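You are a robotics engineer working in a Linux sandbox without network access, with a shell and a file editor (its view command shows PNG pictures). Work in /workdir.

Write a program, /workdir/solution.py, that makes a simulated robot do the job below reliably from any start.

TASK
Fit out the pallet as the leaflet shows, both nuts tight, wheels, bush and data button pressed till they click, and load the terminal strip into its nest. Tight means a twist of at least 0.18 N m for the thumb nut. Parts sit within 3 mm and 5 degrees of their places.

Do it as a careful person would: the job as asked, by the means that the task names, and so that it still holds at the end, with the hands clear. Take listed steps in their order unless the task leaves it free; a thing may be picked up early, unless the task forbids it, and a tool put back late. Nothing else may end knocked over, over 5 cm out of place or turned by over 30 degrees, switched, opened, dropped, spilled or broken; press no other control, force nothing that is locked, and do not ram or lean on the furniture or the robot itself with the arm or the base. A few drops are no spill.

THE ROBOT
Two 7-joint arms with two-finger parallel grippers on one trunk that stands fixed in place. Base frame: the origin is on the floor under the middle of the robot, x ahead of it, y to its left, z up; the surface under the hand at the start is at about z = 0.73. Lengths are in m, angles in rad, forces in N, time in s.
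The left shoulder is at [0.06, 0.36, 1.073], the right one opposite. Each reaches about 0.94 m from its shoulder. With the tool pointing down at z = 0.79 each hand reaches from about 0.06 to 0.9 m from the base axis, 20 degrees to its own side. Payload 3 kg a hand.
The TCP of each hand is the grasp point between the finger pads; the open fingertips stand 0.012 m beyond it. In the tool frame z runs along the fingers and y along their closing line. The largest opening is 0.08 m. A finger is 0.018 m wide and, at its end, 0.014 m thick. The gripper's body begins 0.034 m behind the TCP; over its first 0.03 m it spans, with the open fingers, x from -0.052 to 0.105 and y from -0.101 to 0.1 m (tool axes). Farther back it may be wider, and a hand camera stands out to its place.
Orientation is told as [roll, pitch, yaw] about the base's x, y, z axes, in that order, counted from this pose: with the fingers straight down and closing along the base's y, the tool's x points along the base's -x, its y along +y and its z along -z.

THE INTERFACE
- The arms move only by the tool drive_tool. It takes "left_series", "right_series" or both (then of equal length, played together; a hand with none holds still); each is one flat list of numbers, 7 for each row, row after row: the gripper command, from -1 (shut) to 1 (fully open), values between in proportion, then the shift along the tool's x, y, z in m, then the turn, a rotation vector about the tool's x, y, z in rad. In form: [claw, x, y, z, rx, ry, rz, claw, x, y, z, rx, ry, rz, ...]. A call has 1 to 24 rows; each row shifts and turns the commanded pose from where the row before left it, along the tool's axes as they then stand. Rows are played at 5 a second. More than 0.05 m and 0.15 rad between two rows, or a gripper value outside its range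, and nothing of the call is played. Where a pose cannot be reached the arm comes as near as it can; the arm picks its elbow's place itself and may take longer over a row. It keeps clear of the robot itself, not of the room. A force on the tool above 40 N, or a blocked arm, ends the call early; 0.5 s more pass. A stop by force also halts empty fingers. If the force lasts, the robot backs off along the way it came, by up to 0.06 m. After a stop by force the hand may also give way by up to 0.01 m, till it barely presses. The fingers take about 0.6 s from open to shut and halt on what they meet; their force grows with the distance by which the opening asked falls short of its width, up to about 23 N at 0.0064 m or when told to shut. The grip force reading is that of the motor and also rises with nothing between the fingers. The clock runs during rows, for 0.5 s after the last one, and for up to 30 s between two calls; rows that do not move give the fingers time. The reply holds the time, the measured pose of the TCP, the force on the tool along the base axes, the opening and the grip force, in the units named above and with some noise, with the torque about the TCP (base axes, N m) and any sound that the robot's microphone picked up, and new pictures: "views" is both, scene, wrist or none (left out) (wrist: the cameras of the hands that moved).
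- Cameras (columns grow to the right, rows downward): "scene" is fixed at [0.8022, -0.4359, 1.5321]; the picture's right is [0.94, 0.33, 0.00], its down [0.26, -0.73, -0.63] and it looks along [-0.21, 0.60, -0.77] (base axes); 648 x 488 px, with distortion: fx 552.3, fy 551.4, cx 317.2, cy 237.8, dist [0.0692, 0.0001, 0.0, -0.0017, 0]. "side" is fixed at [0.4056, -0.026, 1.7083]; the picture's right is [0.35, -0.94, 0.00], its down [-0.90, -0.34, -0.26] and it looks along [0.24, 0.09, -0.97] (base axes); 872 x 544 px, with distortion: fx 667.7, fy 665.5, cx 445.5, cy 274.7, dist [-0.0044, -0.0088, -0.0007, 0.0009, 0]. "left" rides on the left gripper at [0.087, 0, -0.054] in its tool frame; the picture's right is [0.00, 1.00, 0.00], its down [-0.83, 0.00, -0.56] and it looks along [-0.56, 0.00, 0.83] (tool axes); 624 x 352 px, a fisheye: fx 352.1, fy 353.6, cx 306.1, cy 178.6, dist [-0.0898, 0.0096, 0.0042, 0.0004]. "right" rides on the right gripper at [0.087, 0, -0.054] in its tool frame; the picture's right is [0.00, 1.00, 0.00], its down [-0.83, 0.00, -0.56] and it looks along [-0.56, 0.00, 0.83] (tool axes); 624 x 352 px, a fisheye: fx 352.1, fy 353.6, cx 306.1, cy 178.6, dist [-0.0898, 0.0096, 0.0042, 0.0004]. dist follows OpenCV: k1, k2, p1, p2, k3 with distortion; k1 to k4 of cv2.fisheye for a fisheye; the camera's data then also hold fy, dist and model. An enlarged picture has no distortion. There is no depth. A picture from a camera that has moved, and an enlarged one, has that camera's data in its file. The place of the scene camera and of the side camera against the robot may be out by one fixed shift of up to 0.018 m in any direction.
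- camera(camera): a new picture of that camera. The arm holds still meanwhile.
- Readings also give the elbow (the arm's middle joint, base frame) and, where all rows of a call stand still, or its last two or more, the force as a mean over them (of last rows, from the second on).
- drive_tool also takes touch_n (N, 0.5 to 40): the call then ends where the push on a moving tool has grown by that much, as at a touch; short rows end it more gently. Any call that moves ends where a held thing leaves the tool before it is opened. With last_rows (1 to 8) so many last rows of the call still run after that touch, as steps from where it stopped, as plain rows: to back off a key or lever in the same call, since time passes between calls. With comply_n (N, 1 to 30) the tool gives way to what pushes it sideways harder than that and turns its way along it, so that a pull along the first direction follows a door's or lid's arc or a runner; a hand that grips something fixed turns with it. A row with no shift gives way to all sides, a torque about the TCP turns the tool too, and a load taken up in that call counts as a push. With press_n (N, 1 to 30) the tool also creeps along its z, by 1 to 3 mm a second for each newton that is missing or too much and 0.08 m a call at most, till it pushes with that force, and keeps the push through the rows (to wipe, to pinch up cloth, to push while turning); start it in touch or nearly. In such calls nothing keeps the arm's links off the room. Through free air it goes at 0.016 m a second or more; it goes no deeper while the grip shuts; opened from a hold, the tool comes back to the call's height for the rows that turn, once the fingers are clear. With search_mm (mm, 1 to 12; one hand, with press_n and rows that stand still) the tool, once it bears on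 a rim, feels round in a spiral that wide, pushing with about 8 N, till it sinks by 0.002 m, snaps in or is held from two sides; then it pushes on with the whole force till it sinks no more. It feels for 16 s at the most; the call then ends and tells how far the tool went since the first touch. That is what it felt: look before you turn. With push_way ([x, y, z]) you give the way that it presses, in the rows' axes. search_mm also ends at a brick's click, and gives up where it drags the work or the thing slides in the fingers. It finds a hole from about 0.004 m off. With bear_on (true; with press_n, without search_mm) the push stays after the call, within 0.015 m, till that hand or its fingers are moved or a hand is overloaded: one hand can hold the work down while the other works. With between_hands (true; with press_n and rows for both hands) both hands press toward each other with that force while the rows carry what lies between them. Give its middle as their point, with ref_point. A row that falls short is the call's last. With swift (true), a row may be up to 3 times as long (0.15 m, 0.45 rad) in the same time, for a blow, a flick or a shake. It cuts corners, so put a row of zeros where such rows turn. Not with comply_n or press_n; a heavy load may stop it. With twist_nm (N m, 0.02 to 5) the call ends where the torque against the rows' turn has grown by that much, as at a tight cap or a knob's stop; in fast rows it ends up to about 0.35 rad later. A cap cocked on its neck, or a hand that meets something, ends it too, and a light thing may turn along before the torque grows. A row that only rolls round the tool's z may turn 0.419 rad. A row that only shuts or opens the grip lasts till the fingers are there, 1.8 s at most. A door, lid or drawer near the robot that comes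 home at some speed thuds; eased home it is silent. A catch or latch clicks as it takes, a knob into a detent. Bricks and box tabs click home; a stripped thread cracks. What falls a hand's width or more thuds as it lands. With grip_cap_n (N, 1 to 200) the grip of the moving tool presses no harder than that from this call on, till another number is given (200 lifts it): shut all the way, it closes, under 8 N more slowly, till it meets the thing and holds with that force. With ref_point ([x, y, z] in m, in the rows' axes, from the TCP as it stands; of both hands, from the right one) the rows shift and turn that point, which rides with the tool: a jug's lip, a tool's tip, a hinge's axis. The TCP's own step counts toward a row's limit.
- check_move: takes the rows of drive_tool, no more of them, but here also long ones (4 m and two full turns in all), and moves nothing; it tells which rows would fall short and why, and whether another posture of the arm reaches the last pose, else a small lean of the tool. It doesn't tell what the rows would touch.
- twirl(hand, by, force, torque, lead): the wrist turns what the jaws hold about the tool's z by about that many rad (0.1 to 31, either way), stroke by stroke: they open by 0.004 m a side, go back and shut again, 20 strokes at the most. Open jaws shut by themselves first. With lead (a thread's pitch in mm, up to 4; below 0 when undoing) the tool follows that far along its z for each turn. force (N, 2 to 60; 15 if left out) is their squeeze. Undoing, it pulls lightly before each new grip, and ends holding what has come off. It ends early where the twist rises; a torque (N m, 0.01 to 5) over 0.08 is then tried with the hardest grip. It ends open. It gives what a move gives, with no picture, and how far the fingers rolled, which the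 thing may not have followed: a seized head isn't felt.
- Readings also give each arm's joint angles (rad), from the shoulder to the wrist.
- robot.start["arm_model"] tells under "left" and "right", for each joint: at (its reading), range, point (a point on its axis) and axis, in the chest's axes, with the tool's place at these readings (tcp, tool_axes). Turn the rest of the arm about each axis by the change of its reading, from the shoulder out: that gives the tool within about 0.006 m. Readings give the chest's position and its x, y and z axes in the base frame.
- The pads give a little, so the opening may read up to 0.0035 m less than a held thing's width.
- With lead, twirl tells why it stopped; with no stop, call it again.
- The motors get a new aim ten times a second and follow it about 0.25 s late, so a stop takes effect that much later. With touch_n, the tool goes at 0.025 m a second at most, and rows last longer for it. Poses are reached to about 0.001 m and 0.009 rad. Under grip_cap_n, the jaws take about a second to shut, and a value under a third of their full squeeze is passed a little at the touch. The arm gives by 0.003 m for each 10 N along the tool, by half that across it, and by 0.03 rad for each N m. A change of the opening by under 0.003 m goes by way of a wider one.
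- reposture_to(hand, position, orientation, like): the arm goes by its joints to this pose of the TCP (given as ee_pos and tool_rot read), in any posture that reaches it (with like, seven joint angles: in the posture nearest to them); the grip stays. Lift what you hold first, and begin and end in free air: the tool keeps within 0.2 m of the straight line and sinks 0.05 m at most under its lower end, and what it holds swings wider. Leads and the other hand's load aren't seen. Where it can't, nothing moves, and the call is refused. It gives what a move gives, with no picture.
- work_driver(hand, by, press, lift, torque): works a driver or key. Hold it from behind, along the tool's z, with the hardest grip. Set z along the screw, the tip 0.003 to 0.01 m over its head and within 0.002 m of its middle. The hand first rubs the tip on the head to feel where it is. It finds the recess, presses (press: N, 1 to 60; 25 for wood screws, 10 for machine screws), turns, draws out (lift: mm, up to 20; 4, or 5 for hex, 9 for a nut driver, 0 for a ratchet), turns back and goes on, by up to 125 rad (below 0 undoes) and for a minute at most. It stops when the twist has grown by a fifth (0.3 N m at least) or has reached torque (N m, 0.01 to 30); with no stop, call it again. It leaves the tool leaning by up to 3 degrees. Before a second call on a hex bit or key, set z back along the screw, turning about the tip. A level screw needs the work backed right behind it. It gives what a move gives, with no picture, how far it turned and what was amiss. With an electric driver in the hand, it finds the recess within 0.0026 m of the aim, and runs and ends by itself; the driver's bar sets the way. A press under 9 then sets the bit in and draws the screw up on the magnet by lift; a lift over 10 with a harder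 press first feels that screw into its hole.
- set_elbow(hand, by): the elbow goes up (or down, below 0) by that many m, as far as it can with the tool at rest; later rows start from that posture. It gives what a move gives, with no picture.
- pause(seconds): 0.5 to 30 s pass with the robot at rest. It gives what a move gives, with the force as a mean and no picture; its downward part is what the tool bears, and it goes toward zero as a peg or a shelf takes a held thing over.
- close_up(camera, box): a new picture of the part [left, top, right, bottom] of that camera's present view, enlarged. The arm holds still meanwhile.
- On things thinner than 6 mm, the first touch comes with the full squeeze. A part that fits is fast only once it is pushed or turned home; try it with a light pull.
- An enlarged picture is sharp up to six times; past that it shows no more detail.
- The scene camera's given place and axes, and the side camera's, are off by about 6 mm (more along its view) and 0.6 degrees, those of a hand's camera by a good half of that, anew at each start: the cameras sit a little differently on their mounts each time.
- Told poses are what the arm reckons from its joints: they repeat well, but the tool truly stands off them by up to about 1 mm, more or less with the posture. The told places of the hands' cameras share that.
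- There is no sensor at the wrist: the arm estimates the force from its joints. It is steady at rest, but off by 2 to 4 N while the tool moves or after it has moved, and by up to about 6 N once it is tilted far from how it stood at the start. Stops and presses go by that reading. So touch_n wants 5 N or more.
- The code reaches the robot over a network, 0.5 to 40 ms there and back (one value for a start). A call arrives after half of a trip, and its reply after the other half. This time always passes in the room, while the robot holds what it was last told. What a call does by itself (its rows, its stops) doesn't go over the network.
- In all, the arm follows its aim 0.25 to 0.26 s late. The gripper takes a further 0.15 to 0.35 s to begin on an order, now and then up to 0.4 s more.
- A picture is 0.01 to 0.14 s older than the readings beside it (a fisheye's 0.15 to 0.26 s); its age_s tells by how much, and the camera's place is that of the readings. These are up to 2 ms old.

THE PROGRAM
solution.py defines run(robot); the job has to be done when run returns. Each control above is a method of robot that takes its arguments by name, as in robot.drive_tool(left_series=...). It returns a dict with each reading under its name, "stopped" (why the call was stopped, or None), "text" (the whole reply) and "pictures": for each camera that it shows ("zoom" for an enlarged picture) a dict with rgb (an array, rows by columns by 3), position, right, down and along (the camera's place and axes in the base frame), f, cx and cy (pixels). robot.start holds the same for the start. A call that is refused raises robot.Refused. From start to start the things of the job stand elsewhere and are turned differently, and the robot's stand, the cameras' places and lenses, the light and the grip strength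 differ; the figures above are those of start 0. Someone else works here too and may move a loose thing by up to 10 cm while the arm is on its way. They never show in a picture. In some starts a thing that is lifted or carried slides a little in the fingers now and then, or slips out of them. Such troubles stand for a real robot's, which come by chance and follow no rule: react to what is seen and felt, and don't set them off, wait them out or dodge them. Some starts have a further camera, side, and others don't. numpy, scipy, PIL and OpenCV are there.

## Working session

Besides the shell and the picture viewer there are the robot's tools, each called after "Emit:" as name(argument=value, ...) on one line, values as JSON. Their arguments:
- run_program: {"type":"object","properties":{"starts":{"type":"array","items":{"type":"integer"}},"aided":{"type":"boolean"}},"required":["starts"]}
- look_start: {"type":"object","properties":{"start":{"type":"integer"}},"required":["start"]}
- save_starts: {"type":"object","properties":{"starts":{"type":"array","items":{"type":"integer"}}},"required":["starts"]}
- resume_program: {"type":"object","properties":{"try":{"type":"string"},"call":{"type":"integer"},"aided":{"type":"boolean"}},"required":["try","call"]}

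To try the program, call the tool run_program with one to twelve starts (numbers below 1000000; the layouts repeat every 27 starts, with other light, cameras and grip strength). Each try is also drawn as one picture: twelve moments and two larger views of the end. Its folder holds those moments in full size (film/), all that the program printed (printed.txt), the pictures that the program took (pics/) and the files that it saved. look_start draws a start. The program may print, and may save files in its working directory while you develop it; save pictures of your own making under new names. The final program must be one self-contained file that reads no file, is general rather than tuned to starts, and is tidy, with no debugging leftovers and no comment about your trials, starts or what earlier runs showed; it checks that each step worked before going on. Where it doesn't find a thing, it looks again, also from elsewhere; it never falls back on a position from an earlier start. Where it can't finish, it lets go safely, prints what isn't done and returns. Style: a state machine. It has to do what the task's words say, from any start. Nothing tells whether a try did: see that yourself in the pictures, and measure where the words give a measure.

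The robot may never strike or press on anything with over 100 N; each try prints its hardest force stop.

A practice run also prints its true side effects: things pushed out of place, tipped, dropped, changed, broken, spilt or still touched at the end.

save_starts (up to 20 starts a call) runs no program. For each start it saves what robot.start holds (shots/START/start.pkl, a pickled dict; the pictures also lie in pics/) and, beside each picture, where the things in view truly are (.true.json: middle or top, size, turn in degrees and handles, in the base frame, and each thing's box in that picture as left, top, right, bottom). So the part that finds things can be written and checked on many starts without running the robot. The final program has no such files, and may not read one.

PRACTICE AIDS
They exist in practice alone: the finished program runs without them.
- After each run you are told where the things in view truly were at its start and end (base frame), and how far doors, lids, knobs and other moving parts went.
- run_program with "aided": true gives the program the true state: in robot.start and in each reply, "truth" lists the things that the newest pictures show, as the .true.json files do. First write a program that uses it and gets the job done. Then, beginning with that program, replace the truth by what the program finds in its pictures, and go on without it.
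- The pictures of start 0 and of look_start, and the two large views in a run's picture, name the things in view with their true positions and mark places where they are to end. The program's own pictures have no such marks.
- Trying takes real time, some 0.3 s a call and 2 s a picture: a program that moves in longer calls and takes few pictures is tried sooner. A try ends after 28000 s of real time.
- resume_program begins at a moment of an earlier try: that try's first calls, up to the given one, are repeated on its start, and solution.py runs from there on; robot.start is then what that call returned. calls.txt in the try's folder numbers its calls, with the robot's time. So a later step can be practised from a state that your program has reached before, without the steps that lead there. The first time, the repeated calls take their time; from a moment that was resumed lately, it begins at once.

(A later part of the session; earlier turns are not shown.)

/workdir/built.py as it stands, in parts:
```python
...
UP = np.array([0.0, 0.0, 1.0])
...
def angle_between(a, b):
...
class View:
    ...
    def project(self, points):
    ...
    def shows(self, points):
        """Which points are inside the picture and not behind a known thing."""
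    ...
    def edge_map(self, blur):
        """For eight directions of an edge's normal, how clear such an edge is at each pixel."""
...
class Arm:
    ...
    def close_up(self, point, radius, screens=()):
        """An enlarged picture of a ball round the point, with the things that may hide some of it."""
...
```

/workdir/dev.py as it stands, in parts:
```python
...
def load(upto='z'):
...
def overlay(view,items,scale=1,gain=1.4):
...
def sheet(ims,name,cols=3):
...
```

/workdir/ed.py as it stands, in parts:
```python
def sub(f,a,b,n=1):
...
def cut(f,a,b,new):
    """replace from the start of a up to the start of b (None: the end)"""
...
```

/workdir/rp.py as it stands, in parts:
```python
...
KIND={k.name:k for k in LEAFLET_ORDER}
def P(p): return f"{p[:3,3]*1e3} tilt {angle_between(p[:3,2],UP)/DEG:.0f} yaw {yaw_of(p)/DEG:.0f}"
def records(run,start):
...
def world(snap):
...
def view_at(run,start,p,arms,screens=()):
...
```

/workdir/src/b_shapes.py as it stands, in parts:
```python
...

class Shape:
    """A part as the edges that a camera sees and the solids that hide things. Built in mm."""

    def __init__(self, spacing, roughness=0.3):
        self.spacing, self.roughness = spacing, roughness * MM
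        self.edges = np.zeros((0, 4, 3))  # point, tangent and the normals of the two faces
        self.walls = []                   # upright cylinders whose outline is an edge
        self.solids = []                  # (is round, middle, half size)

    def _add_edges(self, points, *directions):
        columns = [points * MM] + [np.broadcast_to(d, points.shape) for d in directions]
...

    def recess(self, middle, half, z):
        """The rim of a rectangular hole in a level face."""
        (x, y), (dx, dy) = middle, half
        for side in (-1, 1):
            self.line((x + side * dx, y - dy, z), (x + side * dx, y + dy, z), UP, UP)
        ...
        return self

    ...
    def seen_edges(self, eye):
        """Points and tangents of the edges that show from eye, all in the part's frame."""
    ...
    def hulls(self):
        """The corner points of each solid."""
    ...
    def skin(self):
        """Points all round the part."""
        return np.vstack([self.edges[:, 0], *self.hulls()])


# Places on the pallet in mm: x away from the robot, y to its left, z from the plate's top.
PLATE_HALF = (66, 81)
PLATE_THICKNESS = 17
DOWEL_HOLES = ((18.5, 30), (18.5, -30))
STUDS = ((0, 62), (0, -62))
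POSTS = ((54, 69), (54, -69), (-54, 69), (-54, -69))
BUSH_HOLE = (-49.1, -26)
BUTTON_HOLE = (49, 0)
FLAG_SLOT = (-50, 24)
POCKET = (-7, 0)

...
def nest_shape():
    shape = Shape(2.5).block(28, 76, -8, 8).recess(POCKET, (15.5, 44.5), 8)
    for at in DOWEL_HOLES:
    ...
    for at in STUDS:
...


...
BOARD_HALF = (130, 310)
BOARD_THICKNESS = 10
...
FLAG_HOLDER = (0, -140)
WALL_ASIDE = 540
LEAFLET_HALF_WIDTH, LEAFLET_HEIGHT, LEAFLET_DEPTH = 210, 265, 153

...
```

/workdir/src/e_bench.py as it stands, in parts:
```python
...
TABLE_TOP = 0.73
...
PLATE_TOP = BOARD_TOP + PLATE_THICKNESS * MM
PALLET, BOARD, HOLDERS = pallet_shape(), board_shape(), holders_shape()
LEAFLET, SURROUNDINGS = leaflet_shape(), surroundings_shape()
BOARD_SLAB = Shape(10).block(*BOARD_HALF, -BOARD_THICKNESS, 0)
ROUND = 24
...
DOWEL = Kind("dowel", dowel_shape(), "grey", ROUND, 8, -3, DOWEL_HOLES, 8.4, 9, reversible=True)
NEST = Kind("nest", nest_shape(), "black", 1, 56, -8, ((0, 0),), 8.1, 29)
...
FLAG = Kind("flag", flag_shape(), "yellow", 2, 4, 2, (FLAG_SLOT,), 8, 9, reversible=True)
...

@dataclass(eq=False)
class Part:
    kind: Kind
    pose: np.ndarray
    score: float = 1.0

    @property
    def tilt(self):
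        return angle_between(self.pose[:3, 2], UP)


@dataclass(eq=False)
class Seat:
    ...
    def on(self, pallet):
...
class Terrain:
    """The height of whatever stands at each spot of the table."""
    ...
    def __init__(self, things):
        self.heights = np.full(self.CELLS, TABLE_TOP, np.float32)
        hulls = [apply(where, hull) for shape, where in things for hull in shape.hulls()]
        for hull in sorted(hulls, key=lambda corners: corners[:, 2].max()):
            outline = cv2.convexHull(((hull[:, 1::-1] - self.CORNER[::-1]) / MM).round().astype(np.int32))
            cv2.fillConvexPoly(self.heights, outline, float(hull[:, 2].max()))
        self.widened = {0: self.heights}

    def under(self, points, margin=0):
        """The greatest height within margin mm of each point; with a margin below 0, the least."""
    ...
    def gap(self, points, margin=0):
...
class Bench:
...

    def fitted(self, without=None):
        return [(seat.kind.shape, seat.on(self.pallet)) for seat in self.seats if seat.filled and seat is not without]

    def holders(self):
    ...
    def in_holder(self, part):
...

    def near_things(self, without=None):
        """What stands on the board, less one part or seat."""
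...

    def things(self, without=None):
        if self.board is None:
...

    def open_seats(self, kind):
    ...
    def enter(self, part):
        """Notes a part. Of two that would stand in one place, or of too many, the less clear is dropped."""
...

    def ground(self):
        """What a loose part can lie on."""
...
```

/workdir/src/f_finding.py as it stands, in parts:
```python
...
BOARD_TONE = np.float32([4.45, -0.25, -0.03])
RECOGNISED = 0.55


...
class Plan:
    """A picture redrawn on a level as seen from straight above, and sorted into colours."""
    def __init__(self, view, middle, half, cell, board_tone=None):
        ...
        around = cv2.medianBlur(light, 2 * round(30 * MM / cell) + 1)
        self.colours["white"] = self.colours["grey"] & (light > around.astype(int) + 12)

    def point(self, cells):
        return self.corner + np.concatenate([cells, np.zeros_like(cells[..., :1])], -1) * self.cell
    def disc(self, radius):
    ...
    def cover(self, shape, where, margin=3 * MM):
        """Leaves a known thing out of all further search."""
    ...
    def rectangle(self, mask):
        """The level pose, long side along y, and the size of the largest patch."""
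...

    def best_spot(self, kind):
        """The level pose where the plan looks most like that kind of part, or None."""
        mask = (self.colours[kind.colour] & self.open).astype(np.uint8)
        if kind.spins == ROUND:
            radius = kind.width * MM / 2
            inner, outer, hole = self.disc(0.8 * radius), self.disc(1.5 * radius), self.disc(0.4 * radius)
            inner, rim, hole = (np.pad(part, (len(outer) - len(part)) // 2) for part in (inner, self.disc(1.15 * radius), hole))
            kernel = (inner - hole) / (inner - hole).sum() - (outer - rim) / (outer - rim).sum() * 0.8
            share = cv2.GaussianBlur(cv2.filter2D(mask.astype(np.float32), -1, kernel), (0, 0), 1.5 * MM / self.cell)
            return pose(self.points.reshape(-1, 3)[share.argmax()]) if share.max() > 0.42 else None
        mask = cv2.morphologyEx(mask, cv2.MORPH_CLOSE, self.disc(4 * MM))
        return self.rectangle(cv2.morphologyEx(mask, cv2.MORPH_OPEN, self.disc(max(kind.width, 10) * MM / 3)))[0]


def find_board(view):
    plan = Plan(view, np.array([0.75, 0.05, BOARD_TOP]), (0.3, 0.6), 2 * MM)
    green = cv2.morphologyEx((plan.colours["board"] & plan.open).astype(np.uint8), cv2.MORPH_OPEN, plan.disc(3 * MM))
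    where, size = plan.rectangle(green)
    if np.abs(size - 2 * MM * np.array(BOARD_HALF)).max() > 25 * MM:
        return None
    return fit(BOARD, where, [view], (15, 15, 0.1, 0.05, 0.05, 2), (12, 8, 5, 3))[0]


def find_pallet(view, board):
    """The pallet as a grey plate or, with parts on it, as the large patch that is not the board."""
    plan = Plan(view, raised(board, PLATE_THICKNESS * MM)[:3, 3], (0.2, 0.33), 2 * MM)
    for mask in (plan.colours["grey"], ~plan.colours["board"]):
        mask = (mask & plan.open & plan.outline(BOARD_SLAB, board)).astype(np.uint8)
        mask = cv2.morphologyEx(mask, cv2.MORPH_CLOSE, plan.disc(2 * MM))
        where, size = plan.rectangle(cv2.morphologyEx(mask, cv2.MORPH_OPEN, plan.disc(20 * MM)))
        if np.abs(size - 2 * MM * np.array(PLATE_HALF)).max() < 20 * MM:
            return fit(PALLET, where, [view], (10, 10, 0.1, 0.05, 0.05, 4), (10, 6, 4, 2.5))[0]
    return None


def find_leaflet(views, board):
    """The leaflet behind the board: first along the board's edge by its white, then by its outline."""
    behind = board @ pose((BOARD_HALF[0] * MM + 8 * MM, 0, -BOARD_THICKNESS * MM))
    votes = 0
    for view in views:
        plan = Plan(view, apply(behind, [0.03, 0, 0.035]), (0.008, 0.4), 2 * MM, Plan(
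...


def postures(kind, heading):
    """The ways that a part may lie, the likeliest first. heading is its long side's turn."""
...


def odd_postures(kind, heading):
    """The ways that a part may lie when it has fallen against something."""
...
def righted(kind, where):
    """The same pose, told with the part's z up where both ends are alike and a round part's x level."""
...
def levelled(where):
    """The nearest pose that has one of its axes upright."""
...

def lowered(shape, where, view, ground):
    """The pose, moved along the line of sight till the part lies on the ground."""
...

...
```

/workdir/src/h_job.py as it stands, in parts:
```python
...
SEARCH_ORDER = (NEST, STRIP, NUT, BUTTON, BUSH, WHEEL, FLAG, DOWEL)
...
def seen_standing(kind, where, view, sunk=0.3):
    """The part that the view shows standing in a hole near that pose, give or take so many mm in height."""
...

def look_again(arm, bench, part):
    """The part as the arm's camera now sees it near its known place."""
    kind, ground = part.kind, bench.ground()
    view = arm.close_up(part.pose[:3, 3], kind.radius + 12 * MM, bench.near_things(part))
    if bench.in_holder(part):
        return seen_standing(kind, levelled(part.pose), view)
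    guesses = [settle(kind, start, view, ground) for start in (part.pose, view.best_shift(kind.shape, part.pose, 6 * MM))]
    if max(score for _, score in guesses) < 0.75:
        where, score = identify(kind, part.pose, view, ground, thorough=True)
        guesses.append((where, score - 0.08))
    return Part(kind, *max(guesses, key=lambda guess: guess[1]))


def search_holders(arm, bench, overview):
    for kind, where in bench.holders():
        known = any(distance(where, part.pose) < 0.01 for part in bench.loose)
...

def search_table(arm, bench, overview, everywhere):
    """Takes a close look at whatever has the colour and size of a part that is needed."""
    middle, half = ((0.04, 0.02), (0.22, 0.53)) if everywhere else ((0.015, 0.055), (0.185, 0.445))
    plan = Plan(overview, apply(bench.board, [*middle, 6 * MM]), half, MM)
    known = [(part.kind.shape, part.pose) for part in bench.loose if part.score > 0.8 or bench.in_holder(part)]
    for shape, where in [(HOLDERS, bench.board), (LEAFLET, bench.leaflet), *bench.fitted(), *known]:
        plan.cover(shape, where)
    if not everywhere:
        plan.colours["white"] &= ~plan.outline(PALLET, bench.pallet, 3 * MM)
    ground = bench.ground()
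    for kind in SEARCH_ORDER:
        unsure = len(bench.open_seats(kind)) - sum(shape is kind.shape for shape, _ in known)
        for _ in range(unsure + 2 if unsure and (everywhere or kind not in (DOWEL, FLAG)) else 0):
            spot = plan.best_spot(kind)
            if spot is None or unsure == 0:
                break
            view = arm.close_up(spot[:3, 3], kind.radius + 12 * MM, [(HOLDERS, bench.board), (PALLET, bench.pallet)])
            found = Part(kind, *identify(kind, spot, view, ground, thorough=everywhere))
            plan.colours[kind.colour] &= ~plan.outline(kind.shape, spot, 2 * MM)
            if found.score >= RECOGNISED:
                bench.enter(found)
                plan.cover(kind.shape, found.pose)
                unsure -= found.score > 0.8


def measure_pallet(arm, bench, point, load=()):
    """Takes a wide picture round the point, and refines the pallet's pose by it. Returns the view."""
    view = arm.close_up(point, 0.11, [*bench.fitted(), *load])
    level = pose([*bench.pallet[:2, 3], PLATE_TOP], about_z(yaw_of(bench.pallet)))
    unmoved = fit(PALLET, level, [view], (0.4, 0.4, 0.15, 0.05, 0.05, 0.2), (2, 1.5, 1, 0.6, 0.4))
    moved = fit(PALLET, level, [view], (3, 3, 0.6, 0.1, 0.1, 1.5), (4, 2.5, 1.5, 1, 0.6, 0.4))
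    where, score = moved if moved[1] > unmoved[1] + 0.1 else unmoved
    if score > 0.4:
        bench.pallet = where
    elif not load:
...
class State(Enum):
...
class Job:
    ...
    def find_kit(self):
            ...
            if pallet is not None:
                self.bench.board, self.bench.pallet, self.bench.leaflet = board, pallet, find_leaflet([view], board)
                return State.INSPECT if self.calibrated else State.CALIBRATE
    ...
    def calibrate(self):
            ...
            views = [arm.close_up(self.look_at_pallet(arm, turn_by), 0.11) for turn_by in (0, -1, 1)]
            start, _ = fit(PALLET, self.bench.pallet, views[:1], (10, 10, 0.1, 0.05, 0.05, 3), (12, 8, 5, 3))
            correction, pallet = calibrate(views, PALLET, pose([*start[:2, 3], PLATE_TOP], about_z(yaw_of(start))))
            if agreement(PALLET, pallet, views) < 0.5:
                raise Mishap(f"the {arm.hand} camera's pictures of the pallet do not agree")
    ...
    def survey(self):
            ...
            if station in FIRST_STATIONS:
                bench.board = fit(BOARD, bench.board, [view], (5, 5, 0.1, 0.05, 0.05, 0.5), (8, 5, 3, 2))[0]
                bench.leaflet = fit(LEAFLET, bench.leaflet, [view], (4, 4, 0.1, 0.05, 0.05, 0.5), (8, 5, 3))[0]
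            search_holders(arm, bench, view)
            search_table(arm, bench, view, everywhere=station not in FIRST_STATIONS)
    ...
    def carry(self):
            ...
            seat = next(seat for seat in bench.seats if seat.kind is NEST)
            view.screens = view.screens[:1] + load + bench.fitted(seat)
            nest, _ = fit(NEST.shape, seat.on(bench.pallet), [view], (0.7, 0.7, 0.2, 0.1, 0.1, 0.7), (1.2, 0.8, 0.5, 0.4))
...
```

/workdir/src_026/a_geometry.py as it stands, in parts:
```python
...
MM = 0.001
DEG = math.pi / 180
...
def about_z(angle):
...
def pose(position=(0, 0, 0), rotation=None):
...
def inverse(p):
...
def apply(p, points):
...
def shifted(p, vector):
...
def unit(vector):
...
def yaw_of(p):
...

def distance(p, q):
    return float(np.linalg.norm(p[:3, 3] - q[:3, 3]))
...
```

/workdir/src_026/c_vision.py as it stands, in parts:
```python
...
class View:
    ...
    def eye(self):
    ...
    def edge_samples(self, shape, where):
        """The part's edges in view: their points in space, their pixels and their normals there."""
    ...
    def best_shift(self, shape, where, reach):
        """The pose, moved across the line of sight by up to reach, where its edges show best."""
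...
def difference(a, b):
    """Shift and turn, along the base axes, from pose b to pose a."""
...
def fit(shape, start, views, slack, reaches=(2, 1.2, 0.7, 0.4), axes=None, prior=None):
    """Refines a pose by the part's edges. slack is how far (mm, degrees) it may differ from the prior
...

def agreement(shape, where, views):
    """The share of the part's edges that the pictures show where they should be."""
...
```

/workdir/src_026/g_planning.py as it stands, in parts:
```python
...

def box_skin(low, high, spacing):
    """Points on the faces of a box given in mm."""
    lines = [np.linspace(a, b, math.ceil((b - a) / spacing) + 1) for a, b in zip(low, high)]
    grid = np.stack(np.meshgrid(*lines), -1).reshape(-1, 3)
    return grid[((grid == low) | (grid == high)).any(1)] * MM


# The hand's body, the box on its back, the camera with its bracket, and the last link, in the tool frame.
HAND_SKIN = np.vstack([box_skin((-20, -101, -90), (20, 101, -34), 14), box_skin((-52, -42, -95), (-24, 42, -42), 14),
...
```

```bash
cd /workdir && cp -r src src_031 && cat > e1.py <<'E'
from ed import *
# ---- geometry
sub('src/a_geometry.py','''def distance(p, q):''','''def level_at(p, height):
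    """The pose, made level and put at that height."""
    return pose([*p[:2, 3], height], about_z(yaw_of(p)))


def distance(p, q):''')
cut('src/g_planning.py','def box_skin','# The hand\'s body','')
sub('src/b_shapes.py','''class Shape:''','''def box_skin(low, high, spacing):
    """Points on the faces of a box given in mm."""
    lines = [np.linspace(a, b, math.ceil((b - a) / spacing) + 1) for a, b in zip(low, high)]
    grid = np.stack(np.meshgrid(*lines), -1).reshape(-1, 3)
    return grid[((grid == low) | (grid == high)).any(1)] * MM


class Shape:''')
sub('src/b_shapes.py','''        self.solids = []                  # (is round, middle, half size)
''','''        self.solids = []                  # (is round, middle, half size)
        self.hollows = []                 # (corners of the rim, depth)
''')
sub('src/b_shapes.py','''    def recess(self, middle, half, z):
        """The rim of a rectangular hole in a level face."""
        (x, y), (dx, dy) = middle, half
''','''    def recess(self, middle, half, z, depth=0):
        """The rim of a rectangular hole in a level face; its depth matters where a part can lie in it."""
        (x, y), (dx, dy) = middle, half
        if depth:
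            self.hollows.append((np.array(list(itertools.product((x - dx, x + dx), (y - dy, y + dy), [z]))) * MM, depth * MM))
''')
sub('src/b_shapes.py','''        return np.vstack([self.edges[:, 0], *self.hulls()])
''','''        return np.vstack([self.edges[:, 0], *self.hulls()])

    @cached_property
    def cloud(self):
        """Points all over the part's faces."""
        points = []
        for is_round, middle, half in self.solids:
            grid = box_skin(-half / MM, half / MM, 3)
            if is_round:
                grid[:, :2] = unit(grid[:, :2]) * np.abs(grid[:, :2]).max(1, keepdims=True)
            points.append(middle + grid)
        return np.vstack(points)
''')
sub('src/b_shapes.py','recess(POCKET, (15.5, 44.5), 8)','recess(POCKET, (15.5, 44.5), 8, depth=5.4)')
# ---- bench
sub('src/e_bench.py','''        hulls = [apply(where, hull) for shape, where in things for hull in shape.hulls()]
        for hull in sorted(hulls, key=lambda corners: corners[:, 2].max()):
            outline = cv2.convexHull(((hull[:, 1::-1] - self.CORNER[::-1]) / MM).round().astype(np.int32))
            cv2.fillConvexPoly(self.heights, outline, float(hull[:, 2].max()))
''','''        patches = [(apply(where, hull), 0) for shape, where in things for hull in shape.hulls()]
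        patches += [(apply(where, rim), depth) for shape, where in things for rim, depth in shape.hollows]
        for corners, depth in sorted(patches, key=lambda patch: patch[0][:, 2].max() + patch[1] / 10):
            outline = cv2.convexHull(((corners[:, 1::-1] - self.CORNER[::-1]) / MM).round().astype(np.int32))
            cv2.fillConvexPoly(self.heights, outline, float(corners[:, 2].max() - depth))
''')
sub('src/e_bench.py','''    score: float = 1.0

''','''    score: float = 1.0
    view: View = None  # the picture that it was last seen in

''')
cut('src/e_bench.py','    def ground(self):',None,'''    def ground(self, parts):
        """What a loose part can lie on, with some of the other loose ones."""
        return Terrain([(BOARD_SLAB, self.board), (LEAFLET, self.leaflet), *self.fixed_things(), *placed(parts)])
''')
cut('src/e_bench.py','    def near_things','    def things','''    def on_pallet(self, part):
        points = apply(inverse(self.pallet) @ part.pose, part.kind.shape.skin)
        return (np.abs(points[:, :2]) / MM < np.add(PLATE_HALF, 10)).all(1).any()

    def fixed_things(self, without=None):
        return [(HOLDERS, self.board), (PALLET, self.pallet)] + self.fitted(without)

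    def near_things(self, without=None):
        """What stands on the board, less one part or seat."""
        return self.fixed_things(without) + placed(part for part in self.loose if part is not without)

''')
sub('src/e_bench.py','''@dataclass(eq=False)
class Seat:''','''def placed(parts):
    return [(part.kind.shape, part.pose) for part in parts]


@dataclass(eq=False)
class Seat:''')
# ---- finding
cut('src/f_finding.py','def lowered(',None,'''def is_level(where, within):
    return np.linalg.norm(difference(levelled(where), where)[3:]) < within * DEG


def lowered(points, where, view, ground, margin):
    """The pose, moved along the line of sight till the points lie on the ground, widened by margin."""
    sight = (where[:3, 3] - view.eye) / (where[2, 3] - view.eye[2])
    shifts = np.outer(np.arange(TABLE_TOP, PLATE_TOP + 0.06, MM) - where[2, 3], sight)
    gaps = ground.gap(apply(where, points) + shifts[:, None], margin)
    first = np.argmax(gaps > 0)
    return shifted(where, shifts[first] - sight * min(gaps[first], MM))


def landings(shape, where, view, ground):
    """Along the line of sight, the lowest and the highest that a part may lie: beside thin things, or on them."""
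    return lowered(shape.skin, where, view, ground, -3), lowered(shape.cloud, where, view, ground, 0)


def rests(shape, where, ground):
    """Whether a part would stay so: it touches the ground on all sides of its middle."""
    points = apply(where, shape.cloud)
    gaps = points[:, 2] - ground.under(points, 2)
    touching = points[gaps < np.clip(gaps.min(), 0, 3 * MM) + 2.5 * MM] - points.mean(0)
    sides = np.array([about_z(angle * DEG)[0] for angle in range(0, 360, 20)])
    return len(touching) > 0 and (touching @ sides.T).max(0).min() > -2.5 * MM


def settle(kind, where, view, ground):
    """Refines the pose of a loose part, which lies level if it nearly does. Returns it and how credible it is."""
    def refined(start, slack, tilt):
        low, high = landings(shape, start, view, ground)
        prior = low if start[2, 3] < low[2, 3] else high if start[2, 3] > high[2, 3] else start
        slack += distance(low, high) / MM / 3
        found, score = fit(shape, start if tilt > 1 else prior, [view], (max(slack, 3), max(slack, 3), slack, tilt, tilt, 10),
                           (1.5, 1, 0.6, 0.4), prior=prior)
        shown = len(view.edge_samples(shape, found)[0]) / len(shape.seen_edges(apply(inverse(found), view.eye))[0])
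        return found, score * min(2 * shown, 1) - 0.25 * (not rests(shape, found, ground))

    shape = kind.shape
    where, score = refined(where, 1.5, 10)
    on_flat = np.ptp(ground.under(apply(where, shape.skin), 2)) < 2 * MM
    if is_level(where, 25 if on_flat else 10):
        level, level_score = refined(levelled(where), 0.4, 0.1)
        if level_score > score - (0.12 if on_flat else 0.05):
            where, score = level, level_score
    return righted(kind, where), score


def crossed(part, view):
    """The pose, near the line of sight on which a part was last seen, that best fits this view too."""
    sight = unit(part.pose[:3, 3] - part.view.eye)
    guesses = (fit(part.kind.shape, shifted(part.pose, depth * MM * sight), [view, part.view], (6, 6, 6, 15, 15, 15), (3, 2, 1.2, 0.7))
               for depth in range(-24, 25, 4))
    return max(guesses, key=lambda guess: guess[1])[0]


def identify(kind, spot, view, ground, thorough):
    """How a part lies that the view shows near the spot: its pose, and how credible that is."""
    def merit(guess):
        where, score = guess
        return (score - 0.3) * math.sqrt(len(view.edge_samples(shape, where)[0])) * (1 + 0.08 * where[2, 2])

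    def search(rotations, reach, slack, reaches):
        guesses = []
        for rotation in rotations:
            low, high = landings(shape, pose(spot[:3, 3], rotation), view, ground)
            for where in (low, high) if distance(low, high) > 8 * MM else (low,):
                guesses.append(fit(shape, view.best_shift(shape, where, reach * MM), [view], slack, reaches))
        likeliest = sorted(guesses, key=merit, reverse=True)[:8]
        return max((settle(kind, where, view, ground) for where, _ in likeliest), key=merit)

    shape, large = kind.shape, kind.width >= 30
    plain = search(postures(kind, yaw_of(spot)), 12 if large else 9, (4, 4, 4, 8, 8, 8), (3, 2, 1, 0.6) if large else (1.5, 1, 0.6))
    if plain[1] > 0.75 or not thorough:
        return plain
    odd = search(odd_postures(kind, yaw_of(spot)), 16, (6, 6, 10 if large else 4, 10, 10, 10),
                 (6, 4, 2.5, 1.5, 1, 0.6) if large else (2, 1.5, 1, 0.6))
    return odd if odd[1] > max(0.65, plain[1] + 0.1) else plain
''')
sub('src/f_finding.py','''    return fit(BOARD, where, [view], (15, 15, 0.1, 0.05, 0.05, 2), (12, 8, 5, 3))[0]''','''    return fit_level(BOARD, where, view, (15, 2), (12, 8, 5, 3))[0]''')
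sub('src/f_finding.py','''            return fit(PALLET, where, [view], (10, 10, 0.1, 0.05, 0.05, 4), (10, 6, 4, 2.5))[0]''','''            return fit_level(PALLET, where, view, (10, 4), (10, 6, 4, 2.5))[0]''')
cut('src/f_finding.py','def find_leaflet','def postures','''def find_leaflet(view, board):
    """The leaflet behind the board: first along the board's edge by its white, then by its outline."""
    behind = board @ pose((BOARD_HALF[0] * MM + 8 * MM, 0, -BOARD_THICKNESS * MM))
    board_tone = Plan(view, board[:3, 3], (0.12, 0.3), 3 * MM).board_tone
    plan = Plan(view, apply(behind, [0.03, 0, 0.035]), (0.008, 0.4), 2 * MM, board_tone)
    votes = ((1.0 * ~(plan.colours["table"] | plan.colours["board"]) - 0.5) * plan.open).sum(0)
    best = np.convolve(votes, np.ones(LEAFLET_HALF_WIDTH + 1), "same").argmax()
    start = shifted(behind, [0, plan.points[0, best, 1] - behind[1, 3], 0])
    return fit_level(LEAFLET, start, view, (9, 1.5), (12, 8, 5, 3))[0]


''')
sub('src/c_vision.py','''def agreement(''','''def fit_level(shape, start, view, slack, reaches):
    """Refines the pose of a thing that stands level at a known height; slack is in mm and degrees."""
    where, score = fit(shape, start, [view], (slack[0], slack[0], 0.1, 0.05, 0.05, slack[1]), reaches)
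    return level_at(where, start[2, 3]), score


def agreement(''')
# ---- job
cut('src/h_job.py','def look_again','def search_holders','''def look_again(arm, bench, part):
    """The part as the arm's camera now sees it near its known place."""
    kind, ground = part.kind, bench.ground(other for other in bench.loose if other is not part)
    view = arm.close_up(part.pose[:3, 3], kind.radius + 12 * MM, bench.near_things(part))
    if bench.in_holder(part):
        return seen_standing(kind, levelled(part.pose), view)
    starts = [part.pose, view.best_shift(kind.shape, part.pose, 6 * MM)] + ([crossed(part, view)] if part.view else [])
    guesses = [settle(kind, start, view, ground) for start in starts]
    if max(score for _, score in guesses) < 0.75:
        where, score = identify(kind, part.pose, view, ground, thorough=True)
        guesses.append((where, score - 0.08))
    return Part(kind, *max(guesses, key=lambda guess: guess[1]), view)


''')
sub('src/h_job.py','''    level = pose([*bench.pallet[:2, 3], PLATE_TOP], about_z(yaw_of(bench.pallet)))
''','''    level = level_at(bench.pallet, PLATE_TOP)
''')
sub('src/h_job.py','find_leaflet([view], board)','find_leaflet(view, board)')
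sub('src/h_job.py','''            start, _ = fit(PALLET, self.bench.pallet, views[:1], (10, 10, 0.1, 0.05, 0.05, 3), (12, 8, 5, 3))
            correction, pallet = calibrate(views, PALLET, pose([*start[:2, 3], PLATE_TOP], about_z(yaw_of(start))))
''','''            start, _ = fit_level(PALLET, level_at(self.bench.pallet, PLATE_TOP), views[0], (10, 3), (12, 8, 5, 3))
            correction, pallet = calibrate(views, PALLET, start)
''')
sub('src/h_job.py','''                bench.board = fit(BOARD, bench.board, [view], (5, 5, 0.1, 0.05, 0.05, 0.5), (8, 5, 3, 2))[0]
                bench.leaflet = fit(LEAFLET, bench.leaflet, [view], (4, 4, 0.1, 0.05, 0.05, 0.5), (8, 5, 3))[0]
''','''                bench.board = fit_level(BOARD, bench.board, view, (5, 0.5), (8, 5, 3, 2))[0]
                bench.leaflet = fit_level(LEAFLET, bench.leaflet, view, (4, 0.5), (8, 5, 3))[0]
''')
E
python e1.py; grep -n "seen.pose" src/h_job.py; ls runs | sed 's/_start.*//' | uniq -c | tail -12
```

```text
323:        shift, angle = misfit(part.kind, seen.pose, part.pose)
324:        move.pick = matched(part.kind, seen.pose, part.pose) @ inverse(part.pose) @ move.pick
325:        part.pose = seen.pose
436:        part.pose = seen.pose
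     12 020
      4 021
      1 022
      1 023
     12 024
      1 025
     10 026
      1 027
      1 028
      1 029
      2 030
     12 031
```

```bash
cd /workdir && cat > e2.py <<'E'
from ed import *
sub('src/e_bench.py','''    @cached_property
    def radius(self):''','''    @property
    def large(self):
        return self.width >= 30

    @cached_property
    def radius(self):''')
sub('src/e_bench.py','''    def fitted(self, without=None):
        return [(seat.kind.shape, seat.on(self.pallet)) for seat in self.seats if seat.filled and seat is not without]
''','''    def fitted(self, without=None):
        return [Part(seat.kind, seat.on(self.pallet)) for seat in self.seats if seat.filled and seat is not without]
''')
sub('src/e_bench.py','(PALLET, self.pallet)] + self.fitted(without)','(PALLET, self.pallet)] + placed(self.fitted(without))')
sub('src/h_job.py','[*bench.fitted(), *load]','[*placed(bench.fitted()), *load]')
sub('src/h_job.py','load + bench.fitted(seat)','load + placed(bench.fitted(seat))')
sub('src/f_finding.py','shape, large = kind.shape, kind.width >= 30','shape, large = kind.shape, kind.large')
sub('src/f_finding.py','''        self.colours["white"] = self.colours["grey"] & (light > around.astype(int) + 12)
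''','''        self.colours["white"] = self.colours["grey"] & (light > around.astype(int) + 12)
        self.taken = np.zeros_like(self.open)  # by known parts, on which only a large one can lie
''')
cut('src/f_finding.py','    def best_spot','def find_board','''    def best_spot(self, kind):
        """The level pose where the plan looks most like that kind of part, or None."""
        mask = (self.colours[kind.colour] & self.open & (kind.large | ~self.taken)).astype(np.uint8)
        if kind.spins == ROUND:
            radius = kind.width * MM / 2
            inner, outer, hole = self.disc(0.8 * radius), self.disc(1.5 * radius), self.disc(0.4 * radius)
            inner, rim, hole = (np.pad(part, (len(outer) - len(part)) // 2) for part in (inner, self.disc(1.15 * radius), hole))
            kernel = (inner - hole) / (inner - hole).sum() - (outer - rim) / (outer - rim).sum() * 0.8
            share = cv2.GaussianBlur(cv2.filter2D(mask.astype(np.float32), -1, kernel), (0, 0), 1.5 * MM / self.cell)
            return pose(self.points.reshape(-1, 3)[share.argmax()]) if share.max() > 0.42 else None
        mask = cv2.morphologyEx(mask, cv2.MORPH_CLOSE, self.disc(4 * MM))
        return self.rectangle(cv2.morphologyEx(mask, cv2.MORPH_OPEN, self.disc(max(kind.width, 10) * MM / 3)))[0]

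    def spots(self, kind):
        """Such poses, one after the other."""
        while (spot := self.best_spot(kind)) is not None:
            yield spot
            self.colours[kind.colour] &= ~self.outline(kind.shape, spot, 2 * MM)


def stray_spots(view, pallet):
    """Places where the plate shows edges that belong to nothing known; a pale part on it stands out by no more."""
    def widened(mask, by):
        return cv2.dilate(mask.astype(np.uint8), cv2.getStructuringElement(cv2.MORPH_ELLIPSE, (2 * by + 1,) * 2)) > 0

    half = np.array(PLATE_HALF)
    cells = np.stack(np.indices(2 * half + 1), -1)
    points = apply(pallet, np.concatenate([cells - half, np.ones_like(cells[..., :1])], -1) * MM)
    hidden = ~view.shows(points.reshape(-1, 3)).reshape(cells.shape[:2])
    rims = np.zeros_like(hidden)
    rims[tuple((PALLET.edges[PALLET.edges[:, 0, 2] == 0, 0, :2] / MM + half).round().astype(int).T)] = True
    pixels = view.project(points.reshape(-1, 3)).reshape(cells.shape).astype(np.float32)
    strength = cv2.remap(view.edge_map(2).max(0), pixels, None, cv2.INTER_LINEAR)
    stray = (strength > 0.45) & ~widened(hidden, 3) & ~widened(rims, 5)
    count, labels = cv2.connectedComponents(widened(stray, 4).astype(np.uint8))
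    patches = sorted((points[stray & (labels == label)] for label in range(1, count)), key=len, reverse=True)
    return [pose((patch.min(0) + patch.max(0)) / 2) for patch in patches[:2] if len(patch) > 30]


''')
cut('src/h_job.py','def search_table','def measure_pallet','''def search_table(arm, bench, overview, everywhere):
    """Takes a close look at whatever has the colour and size of a part that is needed."""
    middle, half = (0.04, 0.22) if everywhere else (0.015, 0.185)
    plan = Plan(overview, apply(bench.board, [middle, 0.055, 6 * MM]), (half, 0.45), MM)
    known = [part for part in bench.loose if part.score > 0.8 or bench.in_holder(part)]
    plan.cover(HOLDERS, bench.board)
    plan.cover(LEAFLET, bench.leaflet)
    for part in known + bench.fitted():
        if part.kind is not NEST or not everywhere:
            plan.taken |= plan.outline(part.kind.shape, part.pose, 3 * MM)
    beyond_edge = apply(inverse(bench.board), plan.points)[..., 0] < -TABLE_AHEAD * MM
    for colour in PALE:
        plan.colours[colour] &= ~(beyond_edge | plan.outline(PALLET, bench.pallet, 3 * MM))
    ground = bench.ground(known)
    for kind in SEARCH_ORDER:
        unsure = len(bench.open_seats(kind)) - sum(part.kind is kind for part in known)
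        if not unsure or kind in (DOWEL, FLAG) and not everywhere:
            continue
        spots = itertools.islice(plan.spots(kind), unsure + 2)
        if everywhere and kind.colour in PALE:
            plate = arm.close_up(bench.pallet[:3, 3], 0.11, bench.fixed_things() + placed(known))
            spots = itertools.chain(stray_spots(plate, bench.pallet), spots)
        for spot in spots:
            view = arm.close_up(spot[:3, 3], kind.radius + 12 * MM, bench.fixed_things())
            found = Part(kind, *identify(kind, spot, view, ground, thorough=everywhere), view)
            if found.score >= (PLAIN_RECOGNISED if kind is DOWEL else RECOGNISED):
                bench.enter(found)
                plan.taken |= plan.outline(kind.shape, found.pose, 3 * MM)
                unsure -= found.score > 0.8
            if not unsure or kind.large and found.score >= RECOGNISED:
                break


''')
sub('src/f_finding.py','''RECOGNISED = 0.55
''','''PALE = ("grey", "white")
RECOGNISED, PLAIN_RECOGNISED = 0.55, 0.7  # the latter for a part that is little more than two lines
''')
sub('src/b_shapes.py','WALL_ASIDE = 540\n','WALL_ASIDE, TABLE_AHEAD = 540, 160\n')
sub('src/h_job.py','''        part.pose = seen.pose
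        if shift''','''        part.pose, part.view = seen.pose, seen.view
        if shift''')
sub('src/h_job.py','''        part.pose = seen.pose
        return State.CHOOSE''','''        part.pose, part.view = seen.pose, seen.view
        return State.CHOOSE''')
E
python e2.py; cat > t17.py <<'E'
"""re-runs identify on recorded close-ups, and compares with the old result (and the truth where aided)"""
from rp import *
from multiprocessing import Pool
def truth_near(snap,kind,p):
    T=[np.array(t.get('middle') or t.get('centre')) for t in snap['truth'] if kind.name.split()[-1] in t['name']]
    H=np.vstack(kind.shape.hulls()); c=apply(p,(H.max(0)+H.min(0))/2)
    return min([np.linalg.norm(t-c)*1e3 for t in T],default=-1)
def one(job):
    run,s,only=job; out=[]; R=records(run,s); seen=set()
    for i,(name,snap,args,res) in enumerate(R):
        if name!='identify' or (i+1<len(R) and R[i+1][0]=='look_again'): continue
        kind=KIND[args[0][1]]; spot=args[1][1]; old,os=res[1][0][1],res[1][1][1]
        if only and kind.name.split()[-1] not in only: continue
        arms,b=world(snap); v=view_at(run,s,snap['pics'],arms,b.fixed_things())
        eye=apply(inverse(b.board),v.eye); thorough=eye[2]<.33
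        key=(kind.name,*np.round(spot[:2,3]*50),*np.round(eye*20))
        if key in seen or spot[1,3]<b.board[1,3]-.395 or (kind.colour in PALE and spot[0,3]<b.board[0,3]-.16): continue
        seen.add(key); known=[p for p in b.loose if p.score>.8 and distance(p.pose,old)>.02]
        t=time.time(); w,sc=identify(kind,spot,v,b.ground(known),thorough); t=time.time()-t
        out.append((run,s,snap['pics'],kind.name,thorough,os,sc,truth_near(snap,kind,old),truth_near(snap,kind,w),old,w,t))
    return out
if __name__=='__main__':
    cv2.setNumThreads(1)
    starts=[int(d.split('start')[1]) for d in glob.glob(f'runs/{sys.argv[1]}_start*')]
    with Pool(2) as p: O=sum(p.map(one,[(sys.argv[1],s,sys.argv[2:]) for s in starts],1),[])
    pickle.dump(O,open('id.pkl','wb'))
E
cat > t18.py <<'E'
from rp import *
O=pickle.load(open('id.pkl','rb')); print(len(O),'time',sum(o[-1] for o in O))
for tag,si,ei in (('old',5,7),('new',6,8)):
    acc=[o for o in O if o[si]>=(.7 if o[3]=='dowel' and tag=='new' else .55)]
    print(tag,'accepted',len(acc),'within 4mm',sum(0<=o[ei]<4 for o in acc),'4-10',sum(4<=o[ei]<10 for o in acc),'wrong',sum(o[ei]>=10 for o in acc),'sure&right',sum(o[si]>.8 and o[ei]<4 for o in acc))
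for o in O:
    a0=o[5]>=.55; a1=o[6]>=(.7 if o[3]=='dowel' else .55)
    if (a1 and o[8]>=4) or (a0 and o[7]<4 and (not a1 or o[6]<o[5]-.12)) or (a1 and not (a0 and o[7]<4)):
        print(o[1],f'p{o[2]}',o[3][-6:],'T' if o[4] else '',f'old {o[5]:.2f} e{o[7]:.0f} t{angle_between(o[9][:3,2],UP)/DEG:.0f} | new {o[6]:.2f} e{o[8]:.0f}',P(o[10]),f'{o[-1]:.0f}s')
E
export OMP_NUM_THREADS=1 OPENBLAS_NUM_THREADS=1; time timeout 570 python t17.py 031 && python t18.py
```

```text
281 time 512.0081598758698
old accepted 227 within 4mm 199 4-10 13 wrong 15 sure&right 146
new accepted 226 within 4mm 205 4-10 14 wrong 7 sure&right 146
35 p13 mb nut  old 0.68 e5 t0 | new 0.68 e5 [ 772.9 -158.5  750.1] tilt 0 yaw 0 1s
35 p24 mb nut  old 0.88 e5 t57 | new 0.88 e13 [ 799.  -304.5  750.2] tilt 58 yaw -18 1s
38 p13  strip  old 0.62 e16 t0 | new 0.61 e16 [ 630.3 -198.2  748.2] tilt 0 yaw 171 1s
38 p14 mb nut  old 0.82 e2 t17 | new 0.95 e6 [560.5 -56.  736.4] tilt 18 yaw -88 1s
38 p60 dowel T old 0.86 e4 t75 | new 0.86 e4 [647.2  89.2 746.6] tilt 75 yaw -65 2s
38 p96 nest  old 0.47 e29 t4 | new 0.66 e2 [747.6  43.9 793.6] tilt 3 yaw 0 1s
38 p104 nest  old 0.49 e38 t4 | new 0.69 e2 [746.8  44.2 793.6] tilt 3 yaw 0 1s
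38 p108 nest T old 0.41 e52 t178 | new 0.73 e3 [747.5  45.1 794. ] tilt 3 yaw 0 16s
38 p114 nest T old 0.76 e34 t44 | new 0.74 e2 [747.2  43.9 793.2] tilt 177 yaw 0 21s
38 p115 dowel T old 0.97 e83 t56 | new 0.96 e68 [822.6 -37.2 747.3] tilt 82 yaw -169 3s
38 p118 dowel T old 0.70 e90 t38 | new 0.74 e85 [684.1  79.2 770.8] tilt 42 yaw -45 2s
38 p136 nest  old 0.47 e29 t4 | new 0.63 e2 [747.6  43.7 793.2] tilt 3 yaw 0 1s
38 p162 nest T old 0.77 e9 t42 | new 0.67 e2 [748.4  43.5 792.8] tilt 2 yaw -0 17s
38 p166 dowel T old 0.86 e86 t45 | new 0.81 e81 [687.1 -57.7 767.9] tilt 42 yaw -134 2s
38 p207 nest T old 0.43 e47 t0 | new 0.72 e3 [749.3  42.3 791.9] tilt 3 yaw 0 16s
38 p211 nest T old 0.43 e32 t171 | new 0.62 e2 [747.4  43.5 793.5] tilt 3 yaw 0 18s
38 p213 nest T old 0.42 e40 t9 | new 0.61 e3 [746.6  44.5 793.7] tilt 3 yaw 0 17s
47 p14 mb nut  old 0.62 e7 t0 | new 0.62 e7 [ 762.9 -178.6  750.1] tilt 0 yaw 0 1s
47 p23 bush  old 0.67 e4 t90 | new 0.67 e4 [ 671.6 -343.   738.8] tilt 90 yaw 152 1s
47 p229 dowel T old 0.47 e46 t17 | new 0.82 e52 [799.1 -68.5 773.5] tilt 41 yaw -80 1s
27 p15 mb nut  old 0.66 e4 t0 | new 0.66 e5 [ 654.8 -151.5  750.2] tilt 0 yaw 0 1s
17 p15 bush  old 0.87 e4 t2 | new 0.87 e4 [ 731.4 -183.7  751.6] tilt 2 yaw -142 1s
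37 p21  strip  old 0.95 e4 t180 | new 0.67 e2 [ 674.7 -334.4  737.2] tilt 0 yaw 95 1s
14 p14 mb nut  old 0.65 e5 t0 | new 0.65 e5 [ 685.7 -220.7  750.2] tilt 0 yaw 0 1s
14 p15 button  old 0.70 e4 t0 | new 0.71 e4 [ 590.  -129.8  754.1] tilt 0 yaw 0 1s
14 p16 bush  old 0.60 e5 t0 | new 0.59 e6 [ 835.5 -237.9  744.4] tilt 0 yaw 0 1s
14 p26 bush  old 0.63 e10 t180 | new 0.62 e10 [ 846.8 -244.   735.6] tilt 180 yaw 0 1s
14 p125 bush T old 0.75 e4 t2 | new 0.79 e5 [ 845.  -236.8  742.2] tilt 2 yaw -124 1s
14 p128 bush T old 0.60 e15 t180 | new 0.81 e17 [ 847.6 -249.5  736. ] tilt 0 yaw 0 1s
14 p132 bush T old 0.75 e4 t2 | new 0.81 e6 [ 841.4 -239.9  740.5] tilt 2 yaw -114 2s
19 p53 dowel T old 0.93 e9 t55 | new 0.90 e10 [700.  256.9 753.4] tilt 55 yaw -24 2s
29 p88 wheel  old 0.66 e3 t72 | new 0.79 e4 [690.9  39.9 771.4] tilt 22 yaw 102 1s
real	4m26.309s
user	8m41.032s
sys	0m3.233s
```

```bash
cd /workdir && cat > t19.py <<'E'
from rp import *
O=pickle.load(open('id.pkl','rb')); ims=[]
for a in sys.argv[1:]:
    s,p=map(int,a.split(':')); o=[o for o in O if o[1]==s and o[2]==p][0]
    snap=[r[1] for r in records(o[0],s) if r[0]=='identify' and r[1]['pics']==p][0]; arms,b=world(snap); v=view_at(o[0],s,p,arms,b.fixed_things())
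    im=cv2.resize(dev.overlay(v,[(KIND[o[3]].shape,o[10])]),(380,380)); cv2.putText(im,a,(5,20),0,.6,(255,255,0),2); ims.append(im)
dev.sheet(ims,'v/m.png',4)
E
python t19.py 38:115 38:118 38:166 47:229 19:53 38:60 14:128 35:24
```

```text
(no output)
```

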